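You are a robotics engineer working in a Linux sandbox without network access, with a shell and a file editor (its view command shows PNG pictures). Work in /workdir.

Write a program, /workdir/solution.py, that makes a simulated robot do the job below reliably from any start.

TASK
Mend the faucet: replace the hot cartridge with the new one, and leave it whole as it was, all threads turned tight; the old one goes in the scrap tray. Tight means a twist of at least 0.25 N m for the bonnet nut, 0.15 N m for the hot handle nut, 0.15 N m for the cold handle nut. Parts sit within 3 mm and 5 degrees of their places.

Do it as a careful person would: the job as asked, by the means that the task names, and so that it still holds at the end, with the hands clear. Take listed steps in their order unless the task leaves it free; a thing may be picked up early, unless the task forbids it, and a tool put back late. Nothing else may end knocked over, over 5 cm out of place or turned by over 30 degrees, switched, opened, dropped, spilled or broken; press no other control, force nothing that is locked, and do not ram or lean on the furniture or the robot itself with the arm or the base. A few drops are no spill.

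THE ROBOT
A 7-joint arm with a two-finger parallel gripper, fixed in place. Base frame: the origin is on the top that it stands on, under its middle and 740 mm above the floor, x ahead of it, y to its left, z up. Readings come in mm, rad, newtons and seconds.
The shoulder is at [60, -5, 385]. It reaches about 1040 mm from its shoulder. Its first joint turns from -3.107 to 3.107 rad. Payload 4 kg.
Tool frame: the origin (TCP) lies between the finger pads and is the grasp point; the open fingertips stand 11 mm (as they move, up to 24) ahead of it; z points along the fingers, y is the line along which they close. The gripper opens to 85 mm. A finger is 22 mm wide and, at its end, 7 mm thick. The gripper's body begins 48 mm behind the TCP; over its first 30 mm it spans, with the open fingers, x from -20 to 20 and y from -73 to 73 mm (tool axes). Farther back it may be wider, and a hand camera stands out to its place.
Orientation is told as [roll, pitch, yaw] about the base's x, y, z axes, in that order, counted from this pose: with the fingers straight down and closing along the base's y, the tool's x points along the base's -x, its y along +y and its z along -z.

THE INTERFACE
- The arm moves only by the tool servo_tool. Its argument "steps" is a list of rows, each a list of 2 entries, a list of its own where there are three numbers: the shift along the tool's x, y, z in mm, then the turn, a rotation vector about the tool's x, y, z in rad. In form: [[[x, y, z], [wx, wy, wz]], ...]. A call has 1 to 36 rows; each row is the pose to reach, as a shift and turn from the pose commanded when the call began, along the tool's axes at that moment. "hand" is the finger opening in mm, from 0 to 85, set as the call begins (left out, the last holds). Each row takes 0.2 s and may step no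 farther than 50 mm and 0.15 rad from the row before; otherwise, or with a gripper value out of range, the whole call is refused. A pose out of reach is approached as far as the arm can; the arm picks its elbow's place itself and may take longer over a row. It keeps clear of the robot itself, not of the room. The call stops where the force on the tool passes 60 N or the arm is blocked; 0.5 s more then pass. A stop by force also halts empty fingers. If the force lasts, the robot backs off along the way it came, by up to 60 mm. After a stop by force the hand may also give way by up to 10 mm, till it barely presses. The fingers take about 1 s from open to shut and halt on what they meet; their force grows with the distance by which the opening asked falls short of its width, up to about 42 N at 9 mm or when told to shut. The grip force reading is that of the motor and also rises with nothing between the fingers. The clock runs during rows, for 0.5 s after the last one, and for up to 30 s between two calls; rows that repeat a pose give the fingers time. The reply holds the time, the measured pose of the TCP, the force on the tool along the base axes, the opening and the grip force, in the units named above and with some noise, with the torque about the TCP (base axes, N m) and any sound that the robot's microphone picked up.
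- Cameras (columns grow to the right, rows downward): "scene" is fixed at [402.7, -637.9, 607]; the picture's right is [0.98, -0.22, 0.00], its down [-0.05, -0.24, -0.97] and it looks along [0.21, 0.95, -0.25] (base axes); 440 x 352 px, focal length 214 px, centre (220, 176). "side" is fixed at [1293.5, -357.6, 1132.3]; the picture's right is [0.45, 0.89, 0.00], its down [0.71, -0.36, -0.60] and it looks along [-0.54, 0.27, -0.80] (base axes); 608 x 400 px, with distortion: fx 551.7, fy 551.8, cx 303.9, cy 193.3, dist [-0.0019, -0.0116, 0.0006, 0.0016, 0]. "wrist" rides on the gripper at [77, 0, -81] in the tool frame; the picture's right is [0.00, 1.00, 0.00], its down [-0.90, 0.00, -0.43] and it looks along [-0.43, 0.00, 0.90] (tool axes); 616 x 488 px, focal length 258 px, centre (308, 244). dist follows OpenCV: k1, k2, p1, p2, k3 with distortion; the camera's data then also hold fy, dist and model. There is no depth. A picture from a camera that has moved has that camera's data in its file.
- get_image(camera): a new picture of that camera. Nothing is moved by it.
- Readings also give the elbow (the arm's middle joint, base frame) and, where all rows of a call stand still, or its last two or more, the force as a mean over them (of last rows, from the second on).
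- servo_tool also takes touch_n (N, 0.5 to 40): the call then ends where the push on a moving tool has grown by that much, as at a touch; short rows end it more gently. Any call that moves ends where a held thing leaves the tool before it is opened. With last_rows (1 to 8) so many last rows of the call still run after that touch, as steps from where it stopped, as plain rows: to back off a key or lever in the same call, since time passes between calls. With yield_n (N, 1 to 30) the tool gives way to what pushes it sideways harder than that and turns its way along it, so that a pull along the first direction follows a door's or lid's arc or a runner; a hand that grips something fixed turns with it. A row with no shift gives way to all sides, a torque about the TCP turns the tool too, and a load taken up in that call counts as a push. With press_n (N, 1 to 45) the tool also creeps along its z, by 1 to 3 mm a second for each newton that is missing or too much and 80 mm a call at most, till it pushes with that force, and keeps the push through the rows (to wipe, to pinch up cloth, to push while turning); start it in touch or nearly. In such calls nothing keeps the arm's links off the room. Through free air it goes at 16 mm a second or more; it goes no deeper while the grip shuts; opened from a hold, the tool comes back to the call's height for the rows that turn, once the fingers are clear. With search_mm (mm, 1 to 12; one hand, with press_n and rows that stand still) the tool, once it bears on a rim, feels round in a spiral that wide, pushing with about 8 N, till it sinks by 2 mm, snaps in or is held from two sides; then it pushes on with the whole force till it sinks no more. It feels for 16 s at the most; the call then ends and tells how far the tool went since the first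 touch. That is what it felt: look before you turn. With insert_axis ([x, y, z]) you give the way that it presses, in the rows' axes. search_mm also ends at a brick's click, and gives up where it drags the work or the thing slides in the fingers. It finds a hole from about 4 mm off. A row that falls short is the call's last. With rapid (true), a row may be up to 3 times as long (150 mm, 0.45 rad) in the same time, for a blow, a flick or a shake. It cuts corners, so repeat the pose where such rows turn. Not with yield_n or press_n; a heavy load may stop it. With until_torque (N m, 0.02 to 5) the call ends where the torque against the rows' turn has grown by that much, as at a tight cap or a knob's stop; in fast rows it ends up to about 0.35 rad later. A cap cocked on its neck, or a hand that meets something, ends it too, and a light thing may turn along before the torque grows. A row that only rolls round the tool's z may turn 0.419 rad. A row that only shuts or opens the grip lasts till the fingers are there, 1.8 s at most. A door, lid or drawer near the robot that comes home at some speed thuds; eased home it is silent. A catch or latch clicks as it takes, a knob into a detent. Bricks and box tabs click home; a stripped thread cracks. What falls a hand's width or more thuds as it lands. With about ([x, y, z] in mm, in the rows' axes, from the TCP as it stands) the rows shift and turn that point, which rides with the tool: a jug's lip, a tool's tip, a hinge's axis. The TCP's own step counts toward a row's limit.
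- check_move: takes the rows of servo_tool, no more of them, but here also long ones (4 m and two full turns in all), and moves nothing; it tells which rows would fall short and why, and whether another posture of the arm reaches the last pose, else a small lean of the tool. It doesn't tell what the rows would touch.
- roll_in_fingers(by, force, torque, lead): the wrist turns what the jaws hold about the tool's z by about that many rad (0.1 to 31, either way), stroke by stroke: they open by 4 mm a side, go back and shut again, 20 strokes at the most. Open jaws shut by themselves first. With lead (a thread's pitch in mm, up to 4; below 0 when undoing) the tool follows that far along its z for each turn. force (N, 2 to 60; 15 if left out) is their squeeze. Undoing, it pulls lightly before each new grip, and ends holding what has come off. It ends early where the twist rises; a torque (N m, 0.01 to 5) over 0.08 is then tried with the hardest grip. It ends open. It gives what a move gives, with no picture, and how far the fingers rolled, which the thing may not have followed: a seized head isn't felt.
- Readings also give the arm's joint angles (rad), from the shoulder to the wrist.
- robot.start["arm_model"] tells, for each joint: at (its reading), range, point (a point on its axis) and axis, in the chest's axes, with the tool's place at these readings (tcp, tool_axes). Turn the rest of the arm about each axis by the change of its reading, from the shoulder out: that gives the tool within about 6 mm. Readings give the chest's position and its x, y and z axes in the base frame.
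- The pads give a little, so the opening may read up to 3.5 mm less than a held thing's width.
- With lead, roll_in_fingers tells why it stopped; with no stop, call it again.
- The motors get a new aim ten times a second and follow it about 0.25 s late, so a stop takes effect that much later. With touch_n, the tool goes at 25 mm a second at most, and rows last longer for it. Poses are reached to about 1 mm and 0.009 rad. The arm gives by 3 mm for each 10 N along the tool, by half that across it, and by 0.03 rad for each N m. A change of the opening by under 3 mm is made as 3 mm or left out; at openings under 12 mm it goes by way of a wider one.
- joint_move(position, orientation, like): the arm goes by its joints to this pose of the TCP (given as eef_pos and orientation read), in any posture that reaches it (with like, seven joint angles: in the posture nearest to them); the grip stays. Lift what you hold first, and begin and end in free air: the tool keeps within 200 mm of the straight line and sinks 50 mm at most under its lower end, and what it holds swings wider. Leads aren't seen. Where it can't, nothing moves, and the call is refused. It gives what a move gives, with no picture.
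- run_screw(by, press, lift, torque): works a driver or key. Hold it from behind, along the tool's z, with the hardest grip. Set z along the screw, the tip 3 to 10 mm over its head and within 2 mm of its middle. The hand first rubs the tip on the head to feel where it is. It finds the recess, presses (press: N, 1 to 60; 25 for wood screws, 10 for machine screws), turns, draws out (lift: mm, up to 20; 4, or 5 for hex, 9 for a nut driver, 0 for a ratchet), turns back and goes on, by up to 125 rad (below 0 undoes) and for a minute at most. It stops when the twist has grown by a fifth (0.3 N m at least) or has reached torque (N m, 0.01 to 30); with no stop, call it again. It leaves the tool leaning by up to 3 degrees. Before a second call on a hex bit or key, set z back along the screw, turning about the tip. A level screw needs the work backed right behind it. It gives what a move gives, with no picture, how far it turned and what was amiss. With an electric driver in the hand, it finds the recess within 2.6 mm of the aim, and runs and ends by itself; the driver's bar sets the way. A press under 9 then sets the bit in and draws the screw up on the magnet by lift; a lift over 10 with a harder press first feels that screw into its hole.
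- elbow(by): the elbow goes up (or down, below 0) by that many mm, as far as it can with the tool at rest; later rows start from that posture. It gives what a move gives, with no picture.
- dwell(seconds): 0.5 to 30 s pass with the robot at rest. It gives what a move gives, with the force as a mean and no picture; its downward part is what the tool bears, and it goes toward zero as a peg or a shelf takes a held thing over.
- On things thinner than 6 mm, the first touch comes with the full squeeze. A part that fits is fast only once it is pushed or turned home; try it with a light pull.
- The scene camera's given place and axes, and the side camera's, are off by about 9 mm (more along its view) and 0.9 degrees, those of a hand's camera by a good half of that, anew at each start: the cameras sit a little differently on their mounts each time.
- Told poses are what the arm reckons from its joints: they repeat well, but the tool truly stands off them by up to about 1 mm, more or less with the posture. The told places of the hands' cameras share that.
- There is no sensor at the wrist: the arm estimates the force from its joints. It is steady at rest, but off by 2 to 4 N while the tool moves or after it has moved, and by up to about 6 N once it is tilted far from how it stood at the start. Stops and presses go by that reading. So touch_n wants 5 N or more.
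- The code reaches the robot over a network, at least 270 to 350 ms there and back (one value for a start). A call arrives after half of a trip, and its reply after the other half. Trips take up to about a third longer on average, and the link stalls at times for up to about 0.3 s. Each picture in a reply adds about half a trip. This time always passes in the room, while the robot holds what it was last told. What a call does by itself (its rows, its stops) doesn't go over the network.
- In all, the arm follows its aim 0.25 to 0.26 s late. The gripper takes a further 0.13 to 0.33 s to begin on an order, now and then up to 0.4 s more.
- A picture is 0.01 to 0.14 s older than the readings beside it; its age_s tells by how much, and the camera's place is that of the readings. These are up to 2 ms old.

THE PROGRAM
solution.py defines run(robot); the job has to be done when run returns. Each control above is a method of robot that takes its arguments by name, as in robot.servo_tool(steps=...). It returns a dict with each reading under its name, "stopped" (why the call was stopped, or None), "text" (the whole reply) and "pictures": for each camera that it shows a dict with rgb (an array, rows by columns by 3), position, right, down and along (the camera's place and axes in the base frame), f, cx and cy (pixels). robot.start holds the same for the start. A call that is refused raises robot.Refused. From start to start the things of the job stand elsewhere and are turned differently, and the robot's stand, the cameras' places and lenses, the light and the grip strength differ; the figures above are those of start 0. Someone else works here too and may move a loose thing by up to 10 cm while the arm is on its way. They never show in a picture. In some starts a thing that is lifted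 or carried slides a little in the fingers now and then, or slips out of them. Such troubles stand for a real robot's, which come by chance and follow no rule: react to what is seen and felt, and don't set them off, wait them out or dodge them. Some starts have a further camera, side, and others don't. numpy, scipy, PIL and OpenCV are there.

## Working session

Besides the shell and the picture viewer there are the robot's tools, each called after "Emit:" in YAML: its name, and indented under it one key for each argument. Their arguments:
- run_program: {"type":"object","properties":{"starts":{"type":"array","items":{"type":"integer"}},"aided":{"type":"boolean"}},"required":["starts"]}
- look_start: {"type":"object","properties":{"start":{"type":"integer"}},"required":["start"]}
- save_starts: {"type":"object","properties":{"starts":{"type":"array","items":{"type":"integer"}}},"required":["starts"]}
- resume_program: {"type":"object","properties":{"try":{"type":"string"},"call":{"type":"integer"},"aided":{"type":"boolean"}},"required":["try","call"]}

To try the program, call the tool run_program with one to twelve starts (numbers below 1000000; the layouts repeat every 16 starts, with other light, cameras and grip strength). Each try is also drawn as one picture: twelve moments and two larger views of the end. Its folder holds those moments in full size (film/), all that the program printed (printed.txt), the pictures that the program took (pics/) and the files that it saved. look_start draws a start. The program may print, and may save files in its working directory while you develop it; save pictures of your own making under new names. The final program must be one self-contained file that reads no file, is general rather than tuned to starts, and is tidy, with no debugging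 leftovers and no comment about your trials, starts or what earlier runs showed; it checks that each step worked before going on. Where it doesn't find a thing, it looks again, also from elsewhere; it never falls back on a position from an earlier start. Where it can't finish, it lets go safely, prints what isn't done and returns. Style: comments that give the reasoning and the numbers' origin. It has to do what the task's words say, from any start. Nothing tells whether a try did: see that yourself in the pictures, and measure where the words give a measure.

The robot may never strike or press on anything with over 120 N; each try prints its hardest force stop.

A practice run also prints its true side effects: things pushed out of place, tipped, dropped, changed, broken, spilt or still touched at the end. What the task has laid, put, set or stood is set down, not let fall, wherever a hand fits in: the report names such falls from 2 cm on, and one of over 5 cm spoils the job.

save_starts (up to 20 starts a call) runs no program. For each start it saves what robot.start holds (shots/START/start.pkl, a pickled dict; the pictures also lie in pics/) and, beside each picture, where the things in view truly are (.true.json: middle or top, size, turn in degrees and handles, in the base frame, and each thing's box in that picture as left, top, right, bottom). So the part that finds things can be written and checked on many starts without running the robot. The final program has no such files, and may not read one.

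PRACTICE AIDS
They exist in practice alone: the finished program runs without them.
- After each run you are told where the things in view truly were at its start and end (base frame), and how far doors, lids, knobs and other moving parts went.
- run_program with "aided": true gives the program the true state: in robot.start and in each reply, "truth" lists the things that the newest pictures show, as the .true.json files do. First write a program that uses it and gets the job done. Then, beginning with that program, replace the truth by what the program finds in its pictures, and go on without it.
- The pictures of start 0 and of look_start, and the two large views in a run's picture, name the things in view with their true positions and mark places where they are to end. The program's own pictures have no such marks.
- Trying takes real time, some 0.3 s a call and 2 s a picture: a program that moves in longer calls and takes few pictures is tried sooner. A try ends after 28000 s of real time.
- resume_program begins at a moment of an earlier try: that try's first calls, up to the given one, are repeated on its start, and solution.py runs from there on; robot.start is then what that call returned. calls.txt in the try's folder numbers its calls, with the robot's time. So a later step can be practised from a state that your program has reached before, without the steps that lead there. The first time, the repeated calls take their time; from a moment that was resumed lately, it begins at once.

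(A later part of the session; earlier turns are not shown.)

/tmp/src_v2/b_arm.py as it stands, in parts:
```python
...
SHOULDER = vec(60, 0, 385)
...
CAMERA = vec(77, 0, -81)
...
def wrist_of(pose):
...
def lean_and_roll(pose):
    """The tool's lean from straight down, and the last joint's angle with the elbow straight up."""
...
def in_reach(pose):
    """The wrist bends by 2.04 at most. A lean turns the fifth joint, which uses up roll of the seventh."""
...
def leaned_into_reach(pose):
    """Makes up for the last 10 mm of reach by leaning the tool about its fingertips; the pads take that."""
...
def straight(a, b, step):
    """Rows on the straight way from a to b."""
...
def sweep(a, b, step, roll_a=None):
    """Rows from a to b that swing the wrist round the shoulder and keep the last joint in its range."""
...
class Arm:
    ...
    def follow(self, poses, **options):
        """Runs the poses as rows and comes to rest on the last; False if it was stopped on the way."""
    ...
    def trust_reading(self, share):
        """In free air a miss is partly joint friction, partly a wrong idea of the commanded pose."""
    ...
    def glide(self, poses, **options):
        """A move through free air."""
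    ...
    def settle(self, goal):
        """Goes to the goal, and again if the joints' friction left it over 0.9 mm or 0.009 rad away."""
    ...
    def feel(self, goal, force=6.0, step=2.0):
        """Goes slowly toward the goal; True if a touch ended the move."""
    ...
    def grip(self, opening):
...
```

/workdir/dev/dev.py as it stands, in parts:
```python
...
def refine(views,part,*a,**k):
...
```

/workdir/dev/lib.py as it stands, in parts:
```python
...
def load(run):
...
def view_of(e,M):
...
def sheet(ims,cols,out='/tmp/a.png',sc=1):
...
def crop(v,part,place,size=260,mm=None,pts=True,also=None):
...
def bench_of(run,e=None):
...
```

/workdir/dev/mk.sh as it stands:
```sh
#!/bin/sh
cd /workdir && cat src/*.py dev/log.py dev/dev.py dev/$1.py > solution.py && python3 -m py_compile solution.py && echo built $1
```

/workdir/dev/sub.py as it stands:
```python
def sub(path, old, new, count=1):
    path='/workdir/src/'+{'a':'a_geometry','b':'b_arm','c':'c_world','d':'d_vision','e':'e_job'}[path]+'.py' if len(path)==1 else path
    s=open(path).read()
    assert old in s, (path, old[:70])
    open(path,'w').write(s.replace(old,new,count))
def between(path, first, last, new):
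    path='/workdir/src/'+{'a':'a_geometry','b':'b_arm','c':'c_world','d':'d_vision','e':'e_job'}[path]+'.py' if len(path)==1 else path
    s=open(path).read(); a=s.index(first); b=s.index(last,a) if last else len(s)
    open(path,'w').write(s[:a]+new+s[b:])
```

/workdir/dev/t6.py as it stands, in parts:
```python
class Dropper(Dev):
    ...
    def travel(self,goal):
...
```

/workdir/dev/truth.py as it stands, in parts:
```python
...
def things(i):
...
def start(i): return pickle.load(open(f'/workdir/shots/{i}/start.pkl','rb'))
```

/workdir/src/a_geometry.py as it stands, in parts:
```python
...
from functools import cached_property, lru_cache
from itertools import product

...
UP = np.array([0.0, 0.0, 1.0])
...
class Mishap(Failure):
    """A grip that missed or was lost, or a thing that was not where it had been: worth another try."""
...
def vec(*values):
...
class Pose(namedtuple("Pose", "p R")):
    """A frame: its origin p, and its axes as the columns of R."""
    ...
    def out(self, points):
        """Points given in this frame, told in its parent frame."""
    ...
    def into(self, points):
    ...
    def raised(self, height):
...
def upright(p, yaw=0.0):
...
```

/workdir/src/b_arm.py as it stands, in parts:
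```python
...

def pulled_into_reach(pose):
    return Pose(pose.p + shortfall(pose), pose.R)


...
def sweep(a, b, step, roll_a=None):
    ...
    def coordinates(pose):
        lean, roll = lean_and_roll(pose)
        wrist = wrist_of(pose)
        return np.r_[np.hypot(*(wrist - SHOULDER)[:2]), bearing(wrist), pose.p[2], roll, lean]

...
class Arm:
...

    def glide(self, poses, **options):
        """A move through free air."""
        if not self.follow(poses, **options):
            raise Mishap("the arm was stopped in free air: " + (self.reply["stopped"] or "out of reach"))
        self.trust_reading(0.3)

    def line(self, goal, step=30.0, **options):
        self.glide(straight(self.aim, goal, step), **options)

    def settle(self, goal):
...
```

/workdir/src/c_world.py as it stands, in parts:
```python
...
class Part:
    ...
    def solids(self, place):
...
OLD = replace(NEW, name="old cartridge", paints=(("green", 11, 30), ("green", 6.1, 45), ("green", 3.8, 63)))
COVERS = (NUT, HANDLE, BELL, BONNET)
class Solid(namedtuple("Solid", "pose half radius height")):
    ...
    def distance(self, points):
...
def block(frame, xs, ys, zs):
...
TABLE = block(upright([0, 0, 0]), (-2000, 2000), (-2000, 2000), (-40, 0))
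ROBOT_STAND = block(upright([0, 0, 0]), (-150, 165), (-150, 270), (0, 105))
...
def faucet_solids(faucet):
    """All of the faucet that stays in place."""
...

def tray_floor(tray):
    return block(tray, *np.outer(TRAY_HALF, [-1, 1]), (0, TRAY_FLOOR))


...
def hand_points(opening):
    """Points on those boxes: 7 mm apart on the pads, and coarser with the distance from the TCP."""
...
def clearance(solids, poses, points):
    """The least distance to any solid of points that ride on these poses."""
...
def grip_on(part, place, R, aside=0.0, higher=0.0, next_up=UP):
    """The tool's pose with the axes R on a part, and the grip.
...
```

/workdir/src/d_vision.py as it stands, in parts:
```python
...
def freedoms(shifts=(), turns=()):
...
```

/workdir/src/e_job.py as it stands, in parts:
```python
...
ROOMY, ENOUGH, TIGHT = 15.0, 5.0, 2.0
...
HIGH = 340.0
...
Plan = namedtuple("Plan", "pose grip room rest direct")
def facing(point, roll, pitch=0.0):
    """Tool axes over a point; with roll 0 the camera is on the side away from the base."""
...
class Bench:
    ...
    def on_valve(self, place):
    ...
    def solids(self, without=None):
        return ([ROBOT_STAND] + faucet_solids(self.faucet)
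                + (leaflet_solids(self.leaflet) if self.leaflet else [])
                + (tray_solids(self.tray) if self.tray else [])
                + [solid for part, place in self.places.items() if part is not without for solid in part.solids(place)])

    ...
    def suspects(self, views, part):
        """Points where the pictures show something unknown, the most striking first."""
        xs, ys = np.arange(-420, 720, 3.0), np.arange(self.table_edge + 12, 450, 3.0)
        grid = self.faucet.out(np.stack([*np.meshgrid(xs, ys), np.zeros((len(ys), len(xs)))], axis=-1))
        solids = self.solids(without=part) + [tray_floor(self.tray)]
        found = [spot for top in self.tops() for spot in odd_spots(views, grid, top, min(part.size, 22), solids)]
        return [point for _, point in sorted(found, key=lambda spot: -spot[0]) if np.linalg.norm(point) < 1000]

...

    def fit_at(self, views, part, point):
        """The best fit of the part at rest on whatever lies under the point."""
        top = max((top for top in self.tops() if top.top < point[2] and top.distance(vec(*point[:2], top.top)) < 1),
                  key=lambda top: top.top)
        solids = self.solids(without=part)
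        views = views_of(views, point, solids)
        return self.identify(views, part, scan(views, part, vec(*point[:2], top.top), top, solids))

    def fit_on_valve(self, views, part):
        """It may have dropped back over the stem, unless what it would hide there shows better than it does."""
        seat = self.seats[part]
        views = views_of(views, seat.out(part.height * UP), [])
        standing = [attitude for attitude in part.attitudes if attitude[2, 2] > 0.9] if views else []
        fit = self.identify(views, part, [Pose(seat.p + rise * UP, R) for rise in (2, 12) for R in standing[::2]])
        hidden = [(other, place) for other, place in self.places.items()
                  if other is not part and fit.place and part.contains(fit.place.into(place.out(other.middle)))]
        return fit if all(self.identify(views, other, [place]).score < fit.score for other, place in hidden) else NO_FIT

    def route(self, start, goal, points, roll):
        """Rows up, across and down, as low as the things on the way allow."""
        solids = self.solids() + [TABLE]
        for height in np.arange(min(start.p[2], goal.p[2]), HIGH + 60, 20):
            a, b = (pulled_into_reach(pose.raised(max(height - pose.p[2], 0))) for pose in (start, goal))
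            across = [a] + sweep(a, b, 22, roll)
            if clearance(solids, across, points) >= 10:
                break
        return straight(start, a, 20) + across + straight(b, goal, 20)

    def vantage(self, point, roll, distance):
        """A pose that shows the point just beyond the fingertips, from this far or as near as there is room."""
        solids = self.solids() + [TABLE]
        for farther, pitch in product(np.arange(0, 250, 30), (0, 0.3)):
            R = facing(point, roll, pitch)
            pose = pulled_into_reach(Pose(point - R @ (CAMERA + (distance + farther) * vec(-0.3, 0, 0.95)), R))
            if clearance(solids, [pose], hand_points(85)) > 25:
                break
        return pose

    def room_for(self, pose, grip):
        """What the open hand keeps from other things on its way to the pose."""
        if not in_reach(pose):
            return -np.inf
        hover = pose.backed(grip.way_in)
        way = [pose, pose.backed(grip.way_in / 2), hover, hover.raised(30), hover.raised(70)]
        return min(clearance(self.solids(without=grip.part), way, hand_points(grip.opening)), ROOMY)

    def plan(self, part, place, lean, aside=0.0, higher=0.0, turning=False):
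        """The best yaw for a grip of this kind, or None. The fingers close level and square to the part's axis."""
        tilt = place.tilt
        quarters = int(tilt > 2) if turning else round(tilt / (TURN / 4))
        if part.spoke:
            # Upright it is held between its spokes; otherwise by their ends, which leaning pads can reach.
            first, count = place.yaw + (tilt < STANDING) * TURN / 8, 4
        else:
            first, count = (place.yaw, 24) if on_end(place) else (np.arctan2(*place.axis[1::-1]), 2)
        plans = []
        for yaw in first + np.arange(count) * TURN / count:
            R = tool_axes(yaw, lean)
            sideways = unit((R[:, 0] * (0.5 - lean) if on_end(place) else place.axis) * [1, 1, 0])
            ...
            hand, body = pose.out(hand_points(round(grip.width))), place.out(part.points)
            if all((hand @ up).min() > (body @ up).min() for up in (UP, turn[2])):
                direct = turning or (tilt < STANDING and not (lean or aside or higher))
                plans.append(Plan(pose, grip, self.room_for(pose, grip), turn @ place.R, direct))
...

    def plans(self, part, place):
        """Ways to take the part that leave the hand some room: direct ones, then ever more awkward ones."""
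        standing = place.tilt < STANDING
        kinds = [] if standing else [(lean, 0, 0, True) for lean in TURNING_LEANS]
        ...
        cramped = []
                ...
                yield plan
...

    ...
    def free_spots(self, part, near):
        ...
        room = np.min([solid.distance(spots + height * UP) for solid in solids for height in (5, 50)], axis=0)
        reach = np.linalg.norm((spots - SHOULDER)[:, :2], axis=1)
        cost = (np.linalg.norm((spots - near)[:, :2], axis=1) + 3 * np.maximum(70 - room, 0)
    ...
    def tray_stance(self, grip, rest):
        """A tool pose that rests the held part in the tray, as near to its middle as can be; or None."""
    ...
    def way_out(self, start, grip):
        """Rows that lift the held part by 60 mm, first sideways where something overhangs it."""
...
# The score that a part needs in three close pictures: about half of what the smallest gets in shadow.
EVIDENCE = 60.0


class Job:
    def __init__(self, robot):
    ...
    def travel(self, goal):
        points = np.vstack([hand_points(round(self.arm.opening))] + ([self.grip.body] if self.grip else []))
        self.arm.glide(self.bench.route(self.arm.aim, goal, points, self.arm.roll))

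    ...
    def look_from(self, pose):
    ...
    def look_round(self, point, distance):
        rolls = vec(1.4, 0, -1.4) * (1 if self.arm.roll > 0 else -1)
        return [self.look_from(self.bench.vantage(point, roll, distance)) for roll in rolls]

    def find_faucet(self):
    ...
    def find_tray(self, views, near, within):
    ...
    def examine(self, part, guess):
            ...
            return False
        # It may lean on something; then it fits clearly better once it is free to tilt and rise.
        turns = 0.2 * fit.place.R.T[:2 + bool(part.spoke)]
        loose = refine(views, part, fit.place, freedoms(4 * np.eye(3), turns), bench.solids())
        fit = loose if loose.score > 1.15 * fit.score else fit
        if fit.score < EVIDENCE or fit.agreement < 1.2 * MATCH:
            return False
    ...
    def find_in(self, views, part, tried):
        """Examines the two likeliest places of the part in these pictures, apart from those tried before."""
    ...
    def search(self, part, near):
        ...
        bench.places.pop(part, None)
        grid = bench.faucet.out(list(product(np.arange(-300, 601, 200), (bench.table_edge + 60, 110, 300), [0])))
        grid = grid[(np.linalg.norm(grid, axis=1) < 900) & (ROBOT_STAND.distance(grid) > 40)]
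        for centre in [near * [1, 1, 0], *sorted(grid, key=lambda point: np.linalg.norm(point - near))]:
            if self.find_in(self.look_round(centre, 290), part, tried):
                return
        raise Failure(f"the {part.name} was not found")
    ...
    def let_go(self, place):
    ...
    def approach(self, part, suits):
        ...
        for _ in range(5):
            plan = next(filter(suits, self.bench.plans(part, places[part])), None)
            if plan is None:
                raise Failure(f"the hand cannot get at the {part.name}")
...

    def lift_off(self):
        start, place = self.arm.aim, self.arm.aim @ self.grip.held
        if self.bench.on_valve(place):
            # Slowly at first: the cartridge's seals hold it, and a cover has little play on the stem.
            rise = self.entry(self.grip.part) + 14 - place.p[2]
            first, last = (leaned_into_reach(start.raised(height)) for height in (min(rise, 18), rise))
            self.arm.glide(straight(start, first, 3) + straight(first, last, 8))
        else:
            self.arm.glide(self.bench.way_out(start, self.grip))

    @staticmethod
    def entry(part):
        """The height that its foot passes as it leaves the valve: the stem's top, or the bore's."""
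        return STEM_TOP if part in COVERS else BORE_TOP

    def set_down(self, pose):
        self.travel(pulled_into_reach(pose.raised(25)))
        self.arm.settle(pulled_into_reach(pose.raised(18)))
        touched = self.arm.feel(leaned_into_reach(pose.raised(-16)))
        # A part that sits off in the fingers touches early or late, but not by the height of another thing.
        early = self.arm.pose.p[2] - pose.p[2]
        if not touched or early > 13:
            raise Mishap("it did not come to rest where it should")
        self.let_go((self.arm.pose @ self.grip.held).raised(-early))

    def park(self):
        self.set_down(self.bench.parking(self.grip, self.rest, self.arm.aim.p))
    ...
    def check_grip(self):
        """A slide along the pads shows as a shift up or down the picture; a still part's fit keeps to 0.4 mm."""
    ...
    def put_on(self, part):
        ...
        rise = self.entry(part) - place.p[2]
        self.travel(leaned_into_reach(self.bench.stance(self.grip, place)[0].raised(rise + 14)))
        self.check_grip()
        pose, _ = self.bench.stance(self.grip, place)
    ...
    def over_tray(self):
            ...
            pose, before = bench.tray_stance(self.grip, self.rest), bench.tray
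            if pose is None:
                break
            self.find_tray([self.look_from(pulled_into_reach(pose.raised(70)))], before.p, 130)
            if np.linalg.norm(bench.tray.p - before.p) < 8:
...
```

```bash
cd /workdir && cat > /tmp/f.py <<'E'
exec(open('/workdir/dev/lib.py').read())
F,M,E=load('022_start4'); es=[e for e in E if e['n'] in (152,154,156,172,174,176)]
b=bench_of('022_start4',es[0]); vs=[view_of(e,M) for e in es]
print(b.table_edge, F.p, np.degrees(F.yaw), b.leaflet and F.into(b.leaflet.p))
fit=b.fit_on_valve(vs[:3],OLD); print(fit)
seat=b.seats[OLD]
for g in (2,):
    f=refine(vs[:3],OLD,seat.raised(g),freedoms(4*np.eye(3),0.12*np.eye(3)[:2]),b.solids(without=OLD)); print(f.score,f.agreement,f.shown,f.place.p-seat.p,np.degrees(f.place.tilt))
sheet([crop(v,OLD,f.place,size=400,pts=p) for p in (False,True) for v in vs[:3]],3)
E
rm -f /tmp/a.png; python3 /tmp/f.py
```

```text
-160.0 [ 679.52217377 -310.24077031    0.        ] 135.04788621559106 [ 82. 322.   0.]
Fit(place=Pose(p=array([ 679.52217377, -310.24077031,   54.625     ]), R=array([[1., 0., 0.],
       [0., 1., 0.],
       [0., 0., 1.]])), score=np.float64(28.167805605885654), agreement=np.float64(0.2060942446421094), shown=np.float64(0.8648155340834911))
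200.0630412019247 0.448296427060389 0.8614583969474264 [ 1.47476802 -0.02221598 -0.97893137] 5.351319151321434
```

View /tmp/a.png

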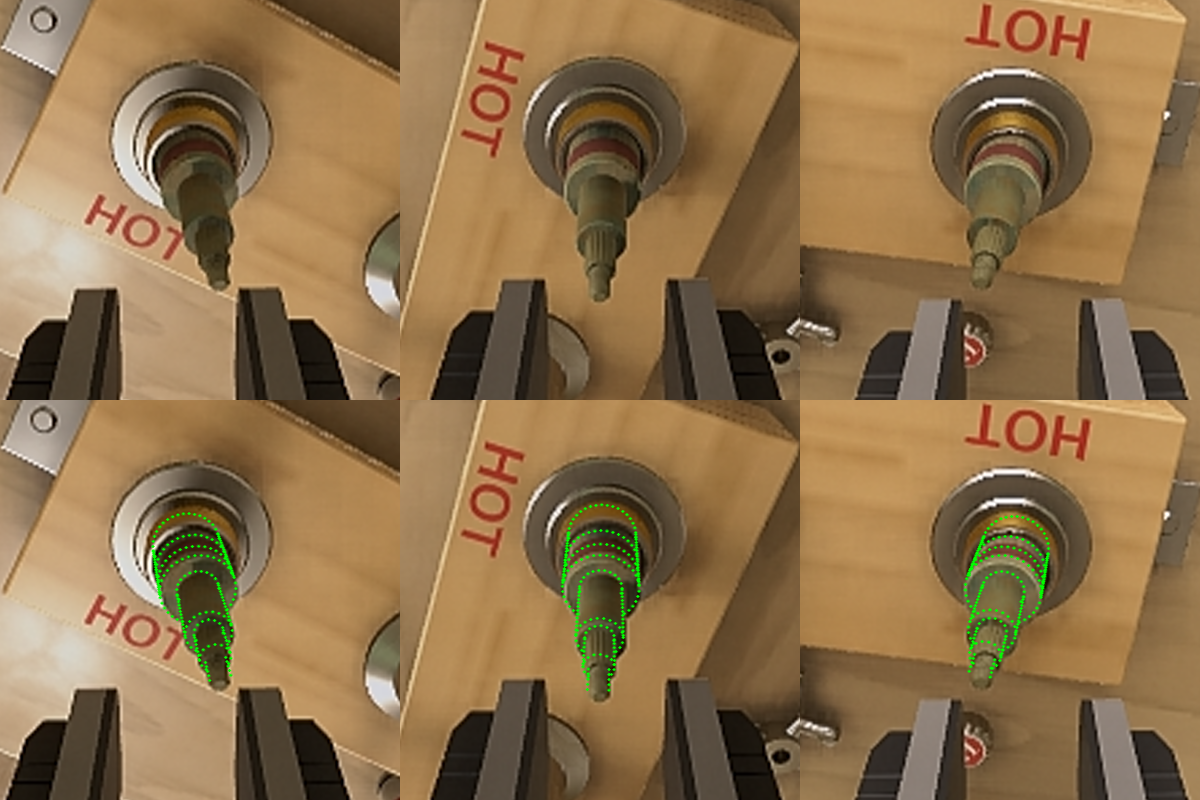

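```bash
cd /workdir && cat dev/truth.py | head -30; ls shots/4 shots/4/pics; python3 - <<'E'
import json,glob
t=json.load(open(glob.glob('/workdir/shots/4/pics/*side*.true.json')[0]) if glob.glob('/workdir/shots/4/pics/*side*.true.json') else open(glob.glob('/workdir/shots/4/pics/*.true.json')[0]))
print(json.dumps(t)[:2500])
E
```

```text
import json,glob,pickle,numpy as np
def things(i):
    out={}
    for f in glob.glob(f'/workdir/shots/{i}/pics/*.true.json'):
        for t in json.load(open(f))['things']:
            out.setdefault(t['name'],t)
    return out
def start(i): return pickle.load(open(f'/workdir/shots/{i}/start.pkl','rb'))
shots/4:
pics
start.pkl

shots/4/pics:
000_scene.json
000_scene.png
000_scene.true.json
000_side.json
000_side.png
000_side.true.json
000_wrist.json
000_wrist.png
000_wrist.true.json
{"time_s": 0.0, "things": [{"name": "new cartridge", "centre": [624.0, -139.0, 40.0], "size": [22.0, 22.0, 79.0], "yaw": 163.0, "tilt": 0, "foot_top_z": [0.0, 79.0], "box": [359, 283, 368, 316]}, {"name": "trim bell", "centre": [679.0, -312.0, 83.0], "size": [48.0, 48.0, 55.0], "yaw": 135.0, "tilt": 0, "foot_top_z": [55.0, 110.0], "box": [246, 307, 278, 347]}, {"name": "cross handle", "centre": [679.0, -312.0, 121.0], "size": [60.0, 60.0, 14.0], "yaw": 135.0, "tilt": 0, "foot_top_z": [114.0, 128.0], "box": [243, 294, 277, 324]}, {"name": "trim bell", "centre": [537.0, -169.0, 83.0], "size": [48.0, 48.0, 55.0], "yaw": 135.0, "tilt": 0, "foot_top_z": [55.0, 110.0], "box": [322, 231, 350, 266]}, {"name": "cross handle", "centre": [537.0, -169.0, 121.0], "size": [60.0, 60.0, 14.0], "yaw": 135.0, "tilt": 0, "foot_top_z": [114.0, 128.0], "box": [322, 218, 353, 241]}, {"name": "hot handle nut", "centre": [679.0, -312.0, 135.0], "size": [25.0, 25.0, 14.0], "yaw":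 135.0, "tilt": 0, "foot_top_z": [128.0, 142.0], "box": [251, 294, 268, 312]}, {"name": "cold handle nut", "centre": [537.0, -169.0, 135.0], "size": [25.0, 25.0, 14.0], "yaw": 135.0, "tilt": 0, "foot_top_z": [128.0, 142.0], "box": [330, 217, 345, 232]}, {"name": "scrap tray inside", "top": [324.0, -51.0, 4.0], "size": [140.0, 110.0], "yaw": 173.0}, {"name": "scrap tray", "centre": [324.0, -51.0, 14.0], "size": [150.0, 120.0, 28.0], "yaw": 173.0, "tilt": 0, "foot_top_z": [0.0, 28.0], "box": [342, 159, 405, 214]}]}
```

```bash
cd /workdir && cat > /tmp/g.py <<'E'
exec(open('/workdir/dev/lib.py').read())
import truth as T, json
for i in range(16):
    th=T.things(i); h=th.get('hot handle nut'); c=th.get('cold handle nut')
    if not(h and c): print(i,list(th)); continue
    h=np.array(h['centre']); c=np.array(c['centre']); F=upright(h*[1,1,0],np.arctan2(*(c-h)[1::-1]))
    g=lambda n:np.round(F.into(th[n]['centre'])[:2]).tolist() if n in th else None
    print(i,'yaw',round(np.degrees(F.yaw)),'base',np.round(F.into([0,0,0])[:2]),'sh',np.round(F.into(SHOULDER)[:2]),'hot r',round(np.linalg.norm((h-SHOULDER)[:2])),'tray',g('scrap tray'),'new',g('new cartridge'),'start',np.round(F.into(T.start(i)['eef_pos'])))
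E
python3 /tmp/g.py; ls runs/022_start4 runs/022_start4/film
```

```text
0 yaw 0 base [-449.  -40.] sh [-389.  -40.] hot r 391 tray None new [298.0, 44.0] start [  56. -244.  348.]
1 yaw 0 base [-449.  110.] sh [-389.  110.] hot r 404 tray None new [337.0, -94.0] start [ 51. 323. 426.]
2 yaw 0 base [-399.  -40.] sh [-339.  -40.] hot r 341 tray None new [280.0, -79.0] start [  32. -200.  391.]
3 yaw 0 base [-399.  -40.] sh [-339.  -40.] hot r 341 tray [415.0, 130.0] new [311.0, -62.0] start [141.  18. 338.]
4 yaw 135 base [700. 262.] sh [658. 219.] hot r 693 tray [435.0, 68.0] new [162.0, -83.0] start [ 548. -167.  365.]
5 yaw 0 base [-349.   10.] sh [-289.   10.] hot r 289 tray None new [454.0, -94.0] start [ 144. -176.  358.]
6 yaw 0 base [-349.  -40.] sh [-289.  -40.] hot r 292 tray None new [158.0, 86.0] start [110. -11. 434.]
7 yaw 0 base [-349.  110.] sh [-289.  110.] hot r 309 tray None new [326.0, -13.0] start [173. 260. 419.]
8 yaw 0 base [-399.   10.] sh [-339.   10.] hot r 339 tray None new [362.0, 70.0] start [-32. 271. 405.]
9 yaw 45 base [-399.  160.] sh [-356.  117.] hot r 375 tray None new [62.0, 58.0] start [ -9. -84. 379.]
10 yaw 0 base [-299.   10.] sh [-239.   10.] hot r 239 tray [385.0, 175.0] new [284.0, -92.0] start [222. 166. 425.]
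11 yaw 45 base [-449.    8.] sh [-406.  -35.] hot r 408 tray None new [70.0, -80.0] start [  31. -225.  418.]
12 yaw 0 base [-449.  -40.] sh [-389.  -40.] hot r 391 tray None new [358.0, -25.0] start [  54. -138.  383.]
13 yaw 0 base [-499.   60.] sh [-439.   60.] hot r 443 tray None new [278.0, -116.0] start [-23. 321. 378.]
14 yaw 0 base [-399.   60.] sh [-339.   60.] hot r 344 tray None new [390.0, -95.0] start [137. -27. 335.]
15 yaw 0 base [-399.   10.] sh [-339.   10.] hot r 339 tray None new [429.0, -86.0] start [ 18. 151. 348.]
runs/022_start4:
calls.txt
film
film.png
log.pkl
pics
printed.txt
solution.py

runs/022_start4/film:
00_0s.png
01_37s.png
02_67s.png
03_108s.png
04_138s.png
05_195s.png
06_255s.png
07_359s.png
08_454s.png
09_645s.png
10_760s.png
11_861s.png
```

```bash
cd /workdir && rm -f /tmp/a.png && python3 -c "
import cv2,numpy as np
a=[cv2.imread('runs/022_start4/film/'+f) for f in ('00_0s.png','09_645s.png','10_760s.png','11_861s.png')]
print(a[0].shape)
cv2.imwrite('/tmp/a.png',np.vstack([np.hstack(a[:2]),np.hstack(a[2:])]))"; python3 dev/tail.py 022_start4 -22 0 | cut -c1-230
```

```text
(400, 640, 3)
294 823.9 grip/free_hand 1 {'hand': 60.0} [179.8, -377.4, 318.0] F [-2.4, -2.2, -0.4] Tz 0.12 o 59.9  
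295 825.2 line/back_off 6  [179.2, -371.9, 318.3] F [-0.6, -1.5, -0.9] Tz 0.04 o 59.9 stopped in row 3: the arm was blocked (forearm on something outside); the commanded pose is now the measured o 
296 828.1 wait/persist 0 {'seconds': 2} [179.1, -371.7, 318.3] F [-0.4, -1.5, -0.9] Tz 0.03 o 59.9  
297 829.8 grip/free_hand 1 {'hand': 79.9} [179.1, -371.7, 318.2] F [-0.6, -1.5, -0.9] Tz 0.05 o 79.9  
298 831.1 line/back_off 6  [178.1, -365.0, 318.4] F [-1.7, -0.8, -1.9] Tz 0.03 o 79.9 stopped in row 3: the arm was blocked (forearm on something outside); the commanded pose is now the measured o 
299 834.1 wait/persist 0 {'seconds': 2} [178.1, -365.0, 318.4] F [-1.5, -1.2, -1.4] Tz 0.01 o 79.9  
300 835.4 grip/free_hand 1 {'hand': 85.0} [178.1, -365.0, 318.4] F [-1.5, -1.0, -1.5] Tz 0.02 o 84.8  
301 836.7 line/back_off 6  [177.1, -358.8, 318.8] F [-1.3, -1.4, -1.5] Tz 0.04 o 84.8 stopped in row 3: the arm was blocked (forearm on something outside); the commanded pose is now the measured o 
302 839.6 wait/persist 0 {'seconds': 2} [177.2, -358.8, 318.8] F [-1.3, -1.3, -1.4] Tz 0.03 o 84.8  
303 840.6 grip/free_hand 1 {'hand': 85.0} [177.2, -358.8, 318.8] F [-1.2, -1.5, -1.5] Tz 0.02 o 84.8  
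304 841.9 line/back_off 6  [175.9, -353.2, 319.4] F [-1.1, -0.6, -0.1] Tz -0.09 o 84.8 stopped in row 3: the arm was blocked (forearm on something outside); the commanded pose is now the measured o 
305 844.8 wait/persist 0 {'seconds': 2} [175.9, -353.1, 319.4] F [-0.9, -0.7, -0.1] Tz -0.11 o 84.8  
306 845.9 grip/free_hand 1 {'hand': 85.0} [175.9, -353.1, 319.4] F [-0.9, -0.7, -0.1] Tz -0.1 o 84.8  
307 848.0 line/back_off 6  [180.1, -341.7, 309.5] F [0.5, -0.8, -0.5] Tz 0.0 o 84.8 stopped in row 2: the arm was blocked (forearm on something outside); the commanded pose is now the measured o 
308 850.8 wait/persist 0 {'seconds': 2} [180.1, -341.7, 309.6] F [0.3, -0.7, -0.8] Tz -0.01 o 84.8  
309 851.9 grip/free_hand 1 {'hand': 85.0} [180.1, -341.7, 309.6] F [0.3, -1.0, -0.7] Tz 0.01 o 84.8  
310 853.5 line/back_off 6  [175.4, -337.7, 324.1] F [-0.8, -1.8, -1.6] Tz -0.05 o 84.8 stopped in row 4: the arm was blocked (forearm on something outside); the commanded pose is now the measured o 
311 856.4 wait/persist 0 {'seconds': 2} [175.4, -337.7, 324.2] F [-1.0, -1.8, -1.6] Tz -0.03 o 84.8  
312 857.5 grip/free_hand 1 {'hand': 85.0} [175.4, -337.7, 324.2] F [-0.9, -1.5, -1.5] Tz -0.04 o 84.8  
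313 858.8 line/back_off 6  [174.5, -332.7, 325.0] F [-1.4, -1.7, -1.4] Tz -0.02 o 84.8 stopped in row 3: the arm was blocked (forearm on something outside); the commanded pose is now the measured o 
314 859.8 grip/stand_clear 1 {'hand': 85.0} [174.5, -332.7, 325.0] F [-1.4, -1.9, -1.1] Tz 0.0 o 84.8  
315 861.1 stand_clear/run 7  [174.0, -326.5, 325.8] F [-1.7, -1.9, 0.4] Tz -0.09 o 84.8 stopped in row 3: the arm was blocked (forearm on something outside); the commanded pose is now the measured o 
```

View /tmp/a.png

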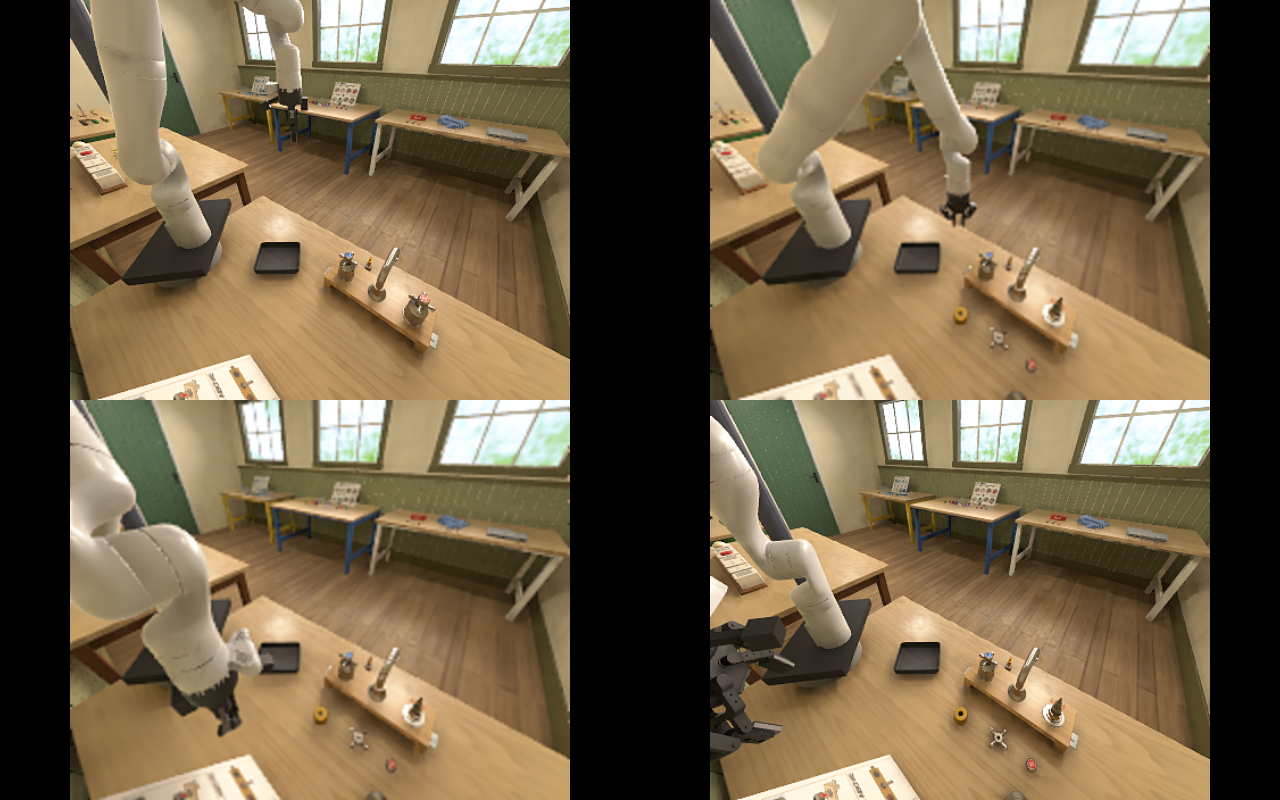

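```bash
cd /workdir && cat > /tmp/p.py <<'E'
exec(open('/workdir/dev/sub.py').read())
sub('b','''        """A move through free air."""
        if not self.follow(poses, **options):
            raise Mishap("the arm was stopped in free air: " + (self.reply["stopped"] or "out of reach"))
        self.trust_reading(0.3)

    def line(self, goal, step=30.0, **options):
        self.glide(straight(self.aim, goal, step), **options)
''','''        """A move through free air. If something stops it, it goes back by three rows."""
        way = [self.aim] + poses
        if not self.follow(poses):
            why = self.reply["stopped"] or "out of reach"
            reached = np.argmin([np.linalg.norm(pose.out(CAMERA) - self.pose.out(CAMERA)) for pose in way])
            self.follow(straight(self.aim, way[max(reached - 3, 0)], 10))
            raise Mishap("the arm was stopped in free air: " + why)
        self.trust_reading(0.3)

    def line(self, goal, step=30.0):
        self.glide(straight(self.aim, goal, step))
''')
sub('b','def glide(self, poses, **options):','def glide(self, poses):')
sub('b','''def pulled_into_reach(pose):''','''def can_pull(pose):
    """Stretched out farther, the shoulder has under 20 N to spare, which the cartridge's seals may need."""
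    return np.linalg.norm((wrist_of(pose) - SHOULDER)[:2]) < 480


def pulled_into_reach(pose):''')
sub('c','''def tray_floor(tray):''','''def shelf_solids(faucet):
    """The wall's shelves begin 385 behind the faucet and 760 up; the margin is for the forearm."""
    return [block(faucet, (-2000, 2000), (350, 600), (640, 1200))]


def tray_floor(tray):''')
sub('e','''        return ([ROBOT_STAND] + faucet_solids(self.faucet)
''','''        return ([ROBOT_STAND] + faucet_solids(self.faucet)
''')
sub('e','''np.arange(self.table_edge + 12, 450, 3.0)''','''np.arange(self.table_edge + 12, 420, 3.0)''')
sub('e','''    def fit_at(self, views, part, point):''','''    def loosen(self, views, part, fit):
        """A part that leans on something fits clearly better once it is free to tilt and rise."""
        turns = 0.2 * fit.place.R.T[:2 + bool(part.spoke)]
        loose = refine(views, part, fit.place, freedoms(4 * np.eye(3), turns), self.solids(without=part))
        return loose if loose.score > 1.15 * fit.score else fit

    def fit_at(self, views, part, point):''')
sub('e','''        hidden = [(other, place) for other''','''        if fit.place and part not in COVERS:
            fit = self.loosen(views, part, fit)
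        hidden = [(other, place) for other''')
sub('e','''        # It may lean on something; then it fits clearly better once it is free to tilt and rise.
        turns = 0.2 * fit.place.R.T[:2 + bool(part.spoke)]
        loose = refine(views, part, fit.place, freedoms(4 * np.eye(3), turns), bench.solids())
        fit = loose if loose.score > 1.15 * fit.score else fit
''','''        fit = bench.loosen(views, part, fit)
''')
between('e','    def route(self','    def room_for(','''    def route(self, start, goal, points, roll):
        """Rows up, across and down, as low as the things on the way allow."""
        solids = self.solids() + [TABLE] + shelf_solids(self.faucet)
        for height in np.arange(min(start.p[2], goal.p[2]), HIGH + 120, 20):
            a, b = (pulled_into_reach(pose.raised(max(height - pose.p[2], 0))) for pose in (start, goal))
            across = [a] + sweep(a, b, 22, roll)
            if clearance(solids, across, points) >= 10:
                return straight(start, a, 20) + across + straight(b, goal, 20)
        raise Mishap("there is no free way for the hand")

    def vantage(self, point, roll, distance):
        """A pose that shows the point just beyond the fingertips, from this far or as near as there is room."""
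        solids = self.solids() + [TABLE] + shelf_solids(self.faucet)
        for farther, pitch in product(np.arange(0, 250, 30), (0, 0.3)):
            R = facing(point, roll, pitch)
            pose = pulled_into_reach(Pose(point - R @ (CAMERA + (distance + farther) * vec(-0.3, 0, 0.95)), R))
            if clearance(solids, [pose], hand_points(85)) > 25:
                return pose
        return None

''')
sub('e','''            if all((hand @ up).min() > (body @ up).min() for up in (UP, turn[2])):
''','''            too_weak = part not in COVERS and self.on_valve(place) and not can_pull(pose)
            if not too_weak and all((hand @ up).min() > (body @ up).min() for up in (UP, turn[2])):
''')
sub('e','''        points = np.vstack([hand_points(round(self.arm.opening))] + ([self.grip.body] if self.grip else []))
        self.arm.glide(''','''        points = hand_points(round(self.arm.opening))
        if self.grip:
            points = np.vstack([points, self.grip.body, self.grip.body - (SLIDE - 10) * self.arm.aim.R[2]])
        self.arm.glide(''')
sub('e','''        return [self.look_from(self.bench.vantage(point, roll, distance)) for roll in rolls]
''','''        poses = [self.bench.vantage(point, roll, distance) for roll in rolls]
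        return [self.look_from(pose) for pose in poses if pose]
''')
sub('e','''EVIDENCE = 60.0
''','''EVIDENCE = 60.0
# A held part may slide down unnoticed, by up to about the length of the pads; this much is kept free under it.
SLIDE = 35.0
''')
sub('e','''        grid = bench.faucet.out(list(product(np.arange(-300, 601, 200), (bench.table_edge + 60, 110, 300), [0])))
        grid = grid[(np.linalg.norm(grid, axis=1) < 900) & (ROBOT_STAND.distance(grid) > 40)]
''','''        grid = bench.faucet.out(list(product(np.arange(-300, 601, 200), (bench.table_edge + 60, 90, 250), [0])))
        room = np.min([solid.distance(grid) for solid in bench.solids() if solid.top > 100], axis=0)
        grid = grid[(np.linalg.norm(grid, axis=1) < 900) & (room > 30)]
''')
sub('e','''            plan = next(filter(suits, self.bench.plans(part, places[part])), None)
''','''            plans = [self.bench.plans(part, places[part]) for _ in range(2)]
            plan = next(chain(filter(suits, plans[0]), plans[1]), None)
''')
sub('a','from itertools import product','from itertools import chain, product')
between('e','    def lift_off(self):','    @staticmethod','''    def lift_off(self):
        start, place = self.arm.aim, self.arm.aim @ self.grip.held
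        if not self.bench.on_valve(place):
            return self.arm.glide(self.bench.way_out(start, self.grip))
        # Slowly at first: the cartridge's seals hold it, and a cover has little play on the stem.
        rise = max(self.entry(self.grip.part) + 14 - place.p[2], 0)
        first, last = (leaned_into_reach(start.raised(height)) for height in (min(rise, 18), rise))
        arrived = self.arm.follow(straight(start, first, 3) + straight(first, last, 8))
        if not arrived or np.linalg.norm(self.arm.pose.p - last.p) > 5:
            self.arm.follow(straight(self.arm.aim, start, 4))
            self.let_go(place)
            raise Mishap("it sticks on the valve")

''')
between('e','    def set_down(self','    def park(self','''    def set_down(self, pose):
        """Lowers the held part until it bears, however it sits in the fingers, and lets go."""
        self.travel(pulled_into_reach(pose.raised(SLIDE + 5)))
        self.arm.settle(pulled_into_reach(pose.raised(SLIDE)))
        if not self.arm.feel(leaned_into_reach(pose.raised(-16))):
            raise Mishap("it did not come to rest where it should")
        self.let_go((self.arm.pose @ self.grip.held).raised(pose.p[2] - self.arm.pose.p[2]))

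''')
sub('e','.raised(rise + 14)))\n        self.check_grip()','.raised(rise + SLIDE)))\n        self.check_grip()')
sub('e','''            if pose is None:
                break
            self.find_tray(''','''            if pose is None:
                raise Mishap("this grip does not reach into the tray")
            self.find_tray(''')
E
python3 /tmp/p.py && grep -n "line(.*=\|glide(.*=" src/*.py dev/t6.py; sh dev/mk.sh t5
```

```text
src/b_arm.py:174:    def line(self, goal, step=30.0):
built t5
```

```bash
cd /workdir && cat > /tmp/p.py <<'E'
exec(open('/workdir/dev/sub.py').read())
sub('e','''            if self.find_in(self.look_round(centre, 290), part, tried):
''','''            views = self.look_round(centre, 290)
            if views and self.find_in(views, part, tried):
''')
E
python3 /tmp/p.py; sh dev/mk.sh t5
```

```text
built t5
```

Emit:
run_program:
  starts: [4,11]
  aided: true

```text
start 4: the program ran to its end; ended at 378 s after 141 calls; force stops 0; side effects: none; picture: runs/025_start4/film.png
truly, at the start (base frame, mm): new cartridge middle [624.0, -139.0, 40.0], turned 163.0 degrees; trim bell middle [679.0, -312.0, 83.0], turned 135.0 degrees; cross handle middle [679.0, -312.0, 121.0], turned 135.0 degrees; trim bell middle [537.0, -169.0, 83.0], turned 135.0 degrees; cross handle middle [537.0, -169.0, 121.0], turned 135.0 degrees; hot handle nut middle [679.0, -312.0, 135.0], turned 135.0 degrees; cold handle nut middle [537.0, -169.0, 135.0], turned 135.0 degrees; scrap tray inside top [324.0, -51.0, 4.0], turned 173.0 degrees; scrap tray middle [324.0, -51.0, 14.0], turned 173.0 degrees
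truly, at the end (base frame, mm): new cartridge middle [624.0, -139.0, 40.0], turned 163.0 degrees; trim bell middle [552.0, -454.0, 28.0], turned 135.0 degrees; cross handle middle [520.0, -345.0, 7.0], turned 134.0 degrees; trim bell middle [537.0, -169.0, 83.0], turned 135.0 degrees; cross handle middle [537.0, -169.0, 121.0], turned 135.0 degrees; bonnet nut middle [466.0, -262.0, 15.0], turned 116.0 degrees; hot handle nut middle [593.0, -389.0, 7.0], turned 9.0 degrees; cold handle nut middle [537.0, -169.0, 135.0], turned 135.0 degrees; hot cartridge middle [679.0, -312.0, 96.0], turned 135.0 degrees; scrap tray inside top [324.0, -51.0, 4.0], turned 173.0 degrees; leaflet middle [321.0, -545.0, 133.0], turned 130.0 degrees; scrap tray middle [324.0, -51.0, 14.0], turned 173.0 degrees
Stopped: the hand cannot get at the old cartridge. Not done: scrapping the old cartridge, fitting the new cartridge, fitting the bonnet nut, fitting the trim bell, fitting the cross handle, fitting the handle nut, checking the cold handle nut.
calls 141 cpu 20

start 11: the program ran to its end; ended at 980 s after 381 calls; force stops 0; side effects: none; picture: runs/025_start11/film.png
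truly, at the start (base frame, mm): new cartridge middle [430.0, 303.0, 40.0], turned 104.0 degrees; trim bell middle [324.0, 311.0, 83.0], turned 45.0 degrees; cross handle middle [324.0, 311.0, 121.0], turned 45.0 degrees; trim bell middle [467.0, 453.0, 83.0], turned 45.0 degrees; cross handle middle [467.0, 453.0, 121.0], turned 45.0 degrees; hot handle nut middle [324.0, 311.0, 135.0], turned 45.0 degrees; cold handle nut middle [467.0, 453.0, 135.0], turned 45.0 degrees; scrap tray inside top [621.0, 590.0, 4.0], turned -118.0 degrees
truly, at the end (base frame, mm): new cartridge middle [324.0, 311.0, 95.0], turned 180.0 degrees; trim bell middle [324.0, 310.0, 83.0], turned 41.0 degrees; cross handle middle [325.0, 310.0, 121.0], turned 45.0 degrees; trim bell middle [467.0, 453.0, 83.0], turned 45.0 degrees; cross handle middle [467.0, 453.0, 121.0], turned 45.0 degrees; hot handle nut middle [324.0, 311.0, 135.0], turned 31.0 degrees; cold handle nut middle [467.0, 453.0, 135.0], turned 43.0 degrees; hot cartridge middle [606.0, 559.0, 44.0], turned 37.0 degrees; scrap tray inside top [621.0, 590.0, 4.0], turned -118.0 degrees; scrap tray middle [621.0, 590.0, 14.0], turned -118.0 degrees
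  184 examine new cartridge off [0.0, 0.0, 1.0] t 0 vs 0 0.55 379
  224 examine bonnet nut off [-0.0, 0.0, 0.0] t 0 vs 0 0.66 417
  212 TRACK LOST bonnet nut [-35.95, 0.08, 1.0]
The faucet is mended.
calls 381 cpu 75
```

```bash
cd /workdir && cat > /tmp/f.py <<'E'
exec(open('/workdir/dev/lib.py').read())
F,M,E=load('025_start4'); b=bench_of('025_start4',E[-1])
pl=b.places[OLD]
for lean in (0.3,0.45,0.55,0.65,0.9):
  for hi in (0,10):
    for roll in (0,0.3,-0.3,0.6,-0.6):
        pose,grip=grip_on(OLD,pl,facing(pl.p,roll,lean),0,hi)
        print(lean,hi,roll,can_pull(pose),in_reach(pose),round(b.room_for(pose,grip),1),end=' | ')
    print()
E
python3 /tmp/f.py
```

```text
0.3 0 0 False True 15.0 | 0.3 0 0.3 False True 15.0 | 0.3 0 -0.3 False True 15.0 | 0.3 0 0.6 False True 13.7 | 0.3 0 -0.6 False True 15.0 | 
0.3 10 0 False True 15.0 | 0.3 10 0.3 False True 15.0 | 0.3 10 -0.3 False True 15.0 | 0.3 10 0.6 False True 15.0 | 0.3 10 -0.6 False True 15.0 | 
0.45 0 0 False True 9.1 | 0.45 0 0.3 False True 9.8 | 0.45 0 -0.3 False True 15.0 | 0.45 0 0.6 False True 7.5 | 0.45 0 -0.6 False True 15.0 | 
0.45 10 0 False True 13.3 | 0.45 10 0.3 False True 12.1 | 0.45 10 -0.3 False True 15.0 | 0.45 10 0.6 False True 11.9 | 0.45 10 -0.6 False True 15.0 | 
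0.55 0 0 False True 2.1 | 0.55 0 0.3 False True 4.6 | 0.55 0 -0.3 False True 8.7 | 0.55 0 0.6 False True 5.6 | 0.55 0 -0.6 False True 8.0 | 
0.55 10 0 False True 8.0 | 0.55 10 0.3 False True 8.2 | 0.55 10 -0.3 False True 13.4 | 0.55 10 0.6 False True 7.2 | 0.55 10 -0.6 False True 12.3 | 
0.65 0 0 False True -2.8 | 0.65 0 0.3 False True 0.1 | 0.65 0 -0.3 False True 0.0 | 0.65 0 0.6 False True 1.5 | 0.65 0 -0.6 False True -0.8 | 
0.65 10 0 False True 0.5 | 0.65 10 0.3 False True 2.7 | 0.65 10 -0.3 False True 5.3 | 0.65 10 0.6 False True 5.2 | 0.65 10 -0.6 False True 4.5 | 
0.9 0 0 True True -11.8 | 0.9 0 0.3 True True -8.5 | 0.9 0 -0.3 True True -10.0 | 0.9 0 0.6 False True 0.4 | 0.9 0 -0.6 False True -11.1 | 
0.9 10 0 True True -10.6 | 0.9 10 0.3 True True -7.7 | 0.9 10 -0.3 True True -10.0 | 0.9 10 0.6 False True 2.6 | 0.9 10 -0.6 False True -9.7 | 
```

```bash
cd /workdir && cat > /tmp/p.py <<'E'
exec(open('/workdir/dev/sub.py').read())
between('b','def can_pull(pose):','def pulled_into_reach','''def stretch(point):
    return np.linalg.norm((point - SHOULDER)[:2])


''')
sub('e','''            too_weak = part not in COVERS and self.on_valve(place) and not can_pull(pose)
            if not too_weak and all(''','''            if all(''')
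sub('e','''    def plans(self, part, place):
        """Ways to take the part that leave the hand some room: direct ones, then ever more awkward ones."""
''','''    def strongest_plan(self, part, place):
        """The grip that leans the wrist nearest to the base, where its own weight loads the shoulder least."""
        grips = [grip_on(part, place, facing(place.p, roll, lean), higher=8)
                 for lean, roll in product(np.arange(0, 0.91, 0.05), np.arange(-0.6, 0.61, 0.15))]
        plans = (Plan(pose, grip, self.room_for(pose, grip), place.R, False)
                 for pose, grip in sorted(grips, key=lambda option: stretch(wrist_of(option[0]))))
        return next((plan for plan in plans if plan.room >= ENOUGH), None)

    def plans(self, part, place):
        """Ways to take the part that leave the hand some room: direct ones, then ever more awkward ones."""
        # Stretched out to 690 the arm lifts only 13 N, and a cartridge's seals may hold with more.
        if part not in COVERS and self.on_valve(place) and stretch(place.p) > 520:
            yield from filter(None, [self.strongest_plan(part, place)])
            return
''')
sub('e','reach = np.linalg.norm((spots - SHOULDER)[:, :2], axis=1)','reach = stretch(spots)')
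sub('b','''def stretch(point):
    return np.linalg.norm((point - SHOULDER)[:2])''','''def stretch(points):
    return np.linalg.norm((points - SHOULDER)[..., :2], axis=-1)''')
sub('b','np.r_[np.hypot(*(wrist - SHOULDER)[:2]), bearing','np.r_[stretch(wrist), bearing')
E
python3 /tmp/p.py; cat > /tmp/f.py <<'E'
exec(open('/workdir/dev/lib.py').read())
F,M,E=load('025_start4'); b=bench_of('025_start4',E[-1])
pl=b.places[OLD]
import time; t=time.time()
p=next(b.plans(OLD,pl)); print(time.time()-t,p.room,stretch(wrist_of(p.pose)),lean_and_roll(p.pose),np.linalg.norm(lean_and_roll(p.pose)[0]))
print(b.tray_stance(p.grip,p.rest))
E
python3 /tmp/f.py; sh dev/mk.sh t5
```

```text
0.864408016204834 8.43806138754122 519.0941918542087 (array([-0.41523605, -0.43310394,  0.        ]), np.float64(-0.4054677587381974)) 0.6000000000000003
Pose(p=array([316.17196461, -39.97315749,  76.01191257]), R=array([[ 2.30352540e-01, -9.60261560e-01,  1.57592651e-01],
       [-7.92538065e-01, -2.79101659e-01, -5.42204462e-01],
       [ 5.64642473e-01, -5.36729438e-17, -8.25335615e-01]]))
built t5
```

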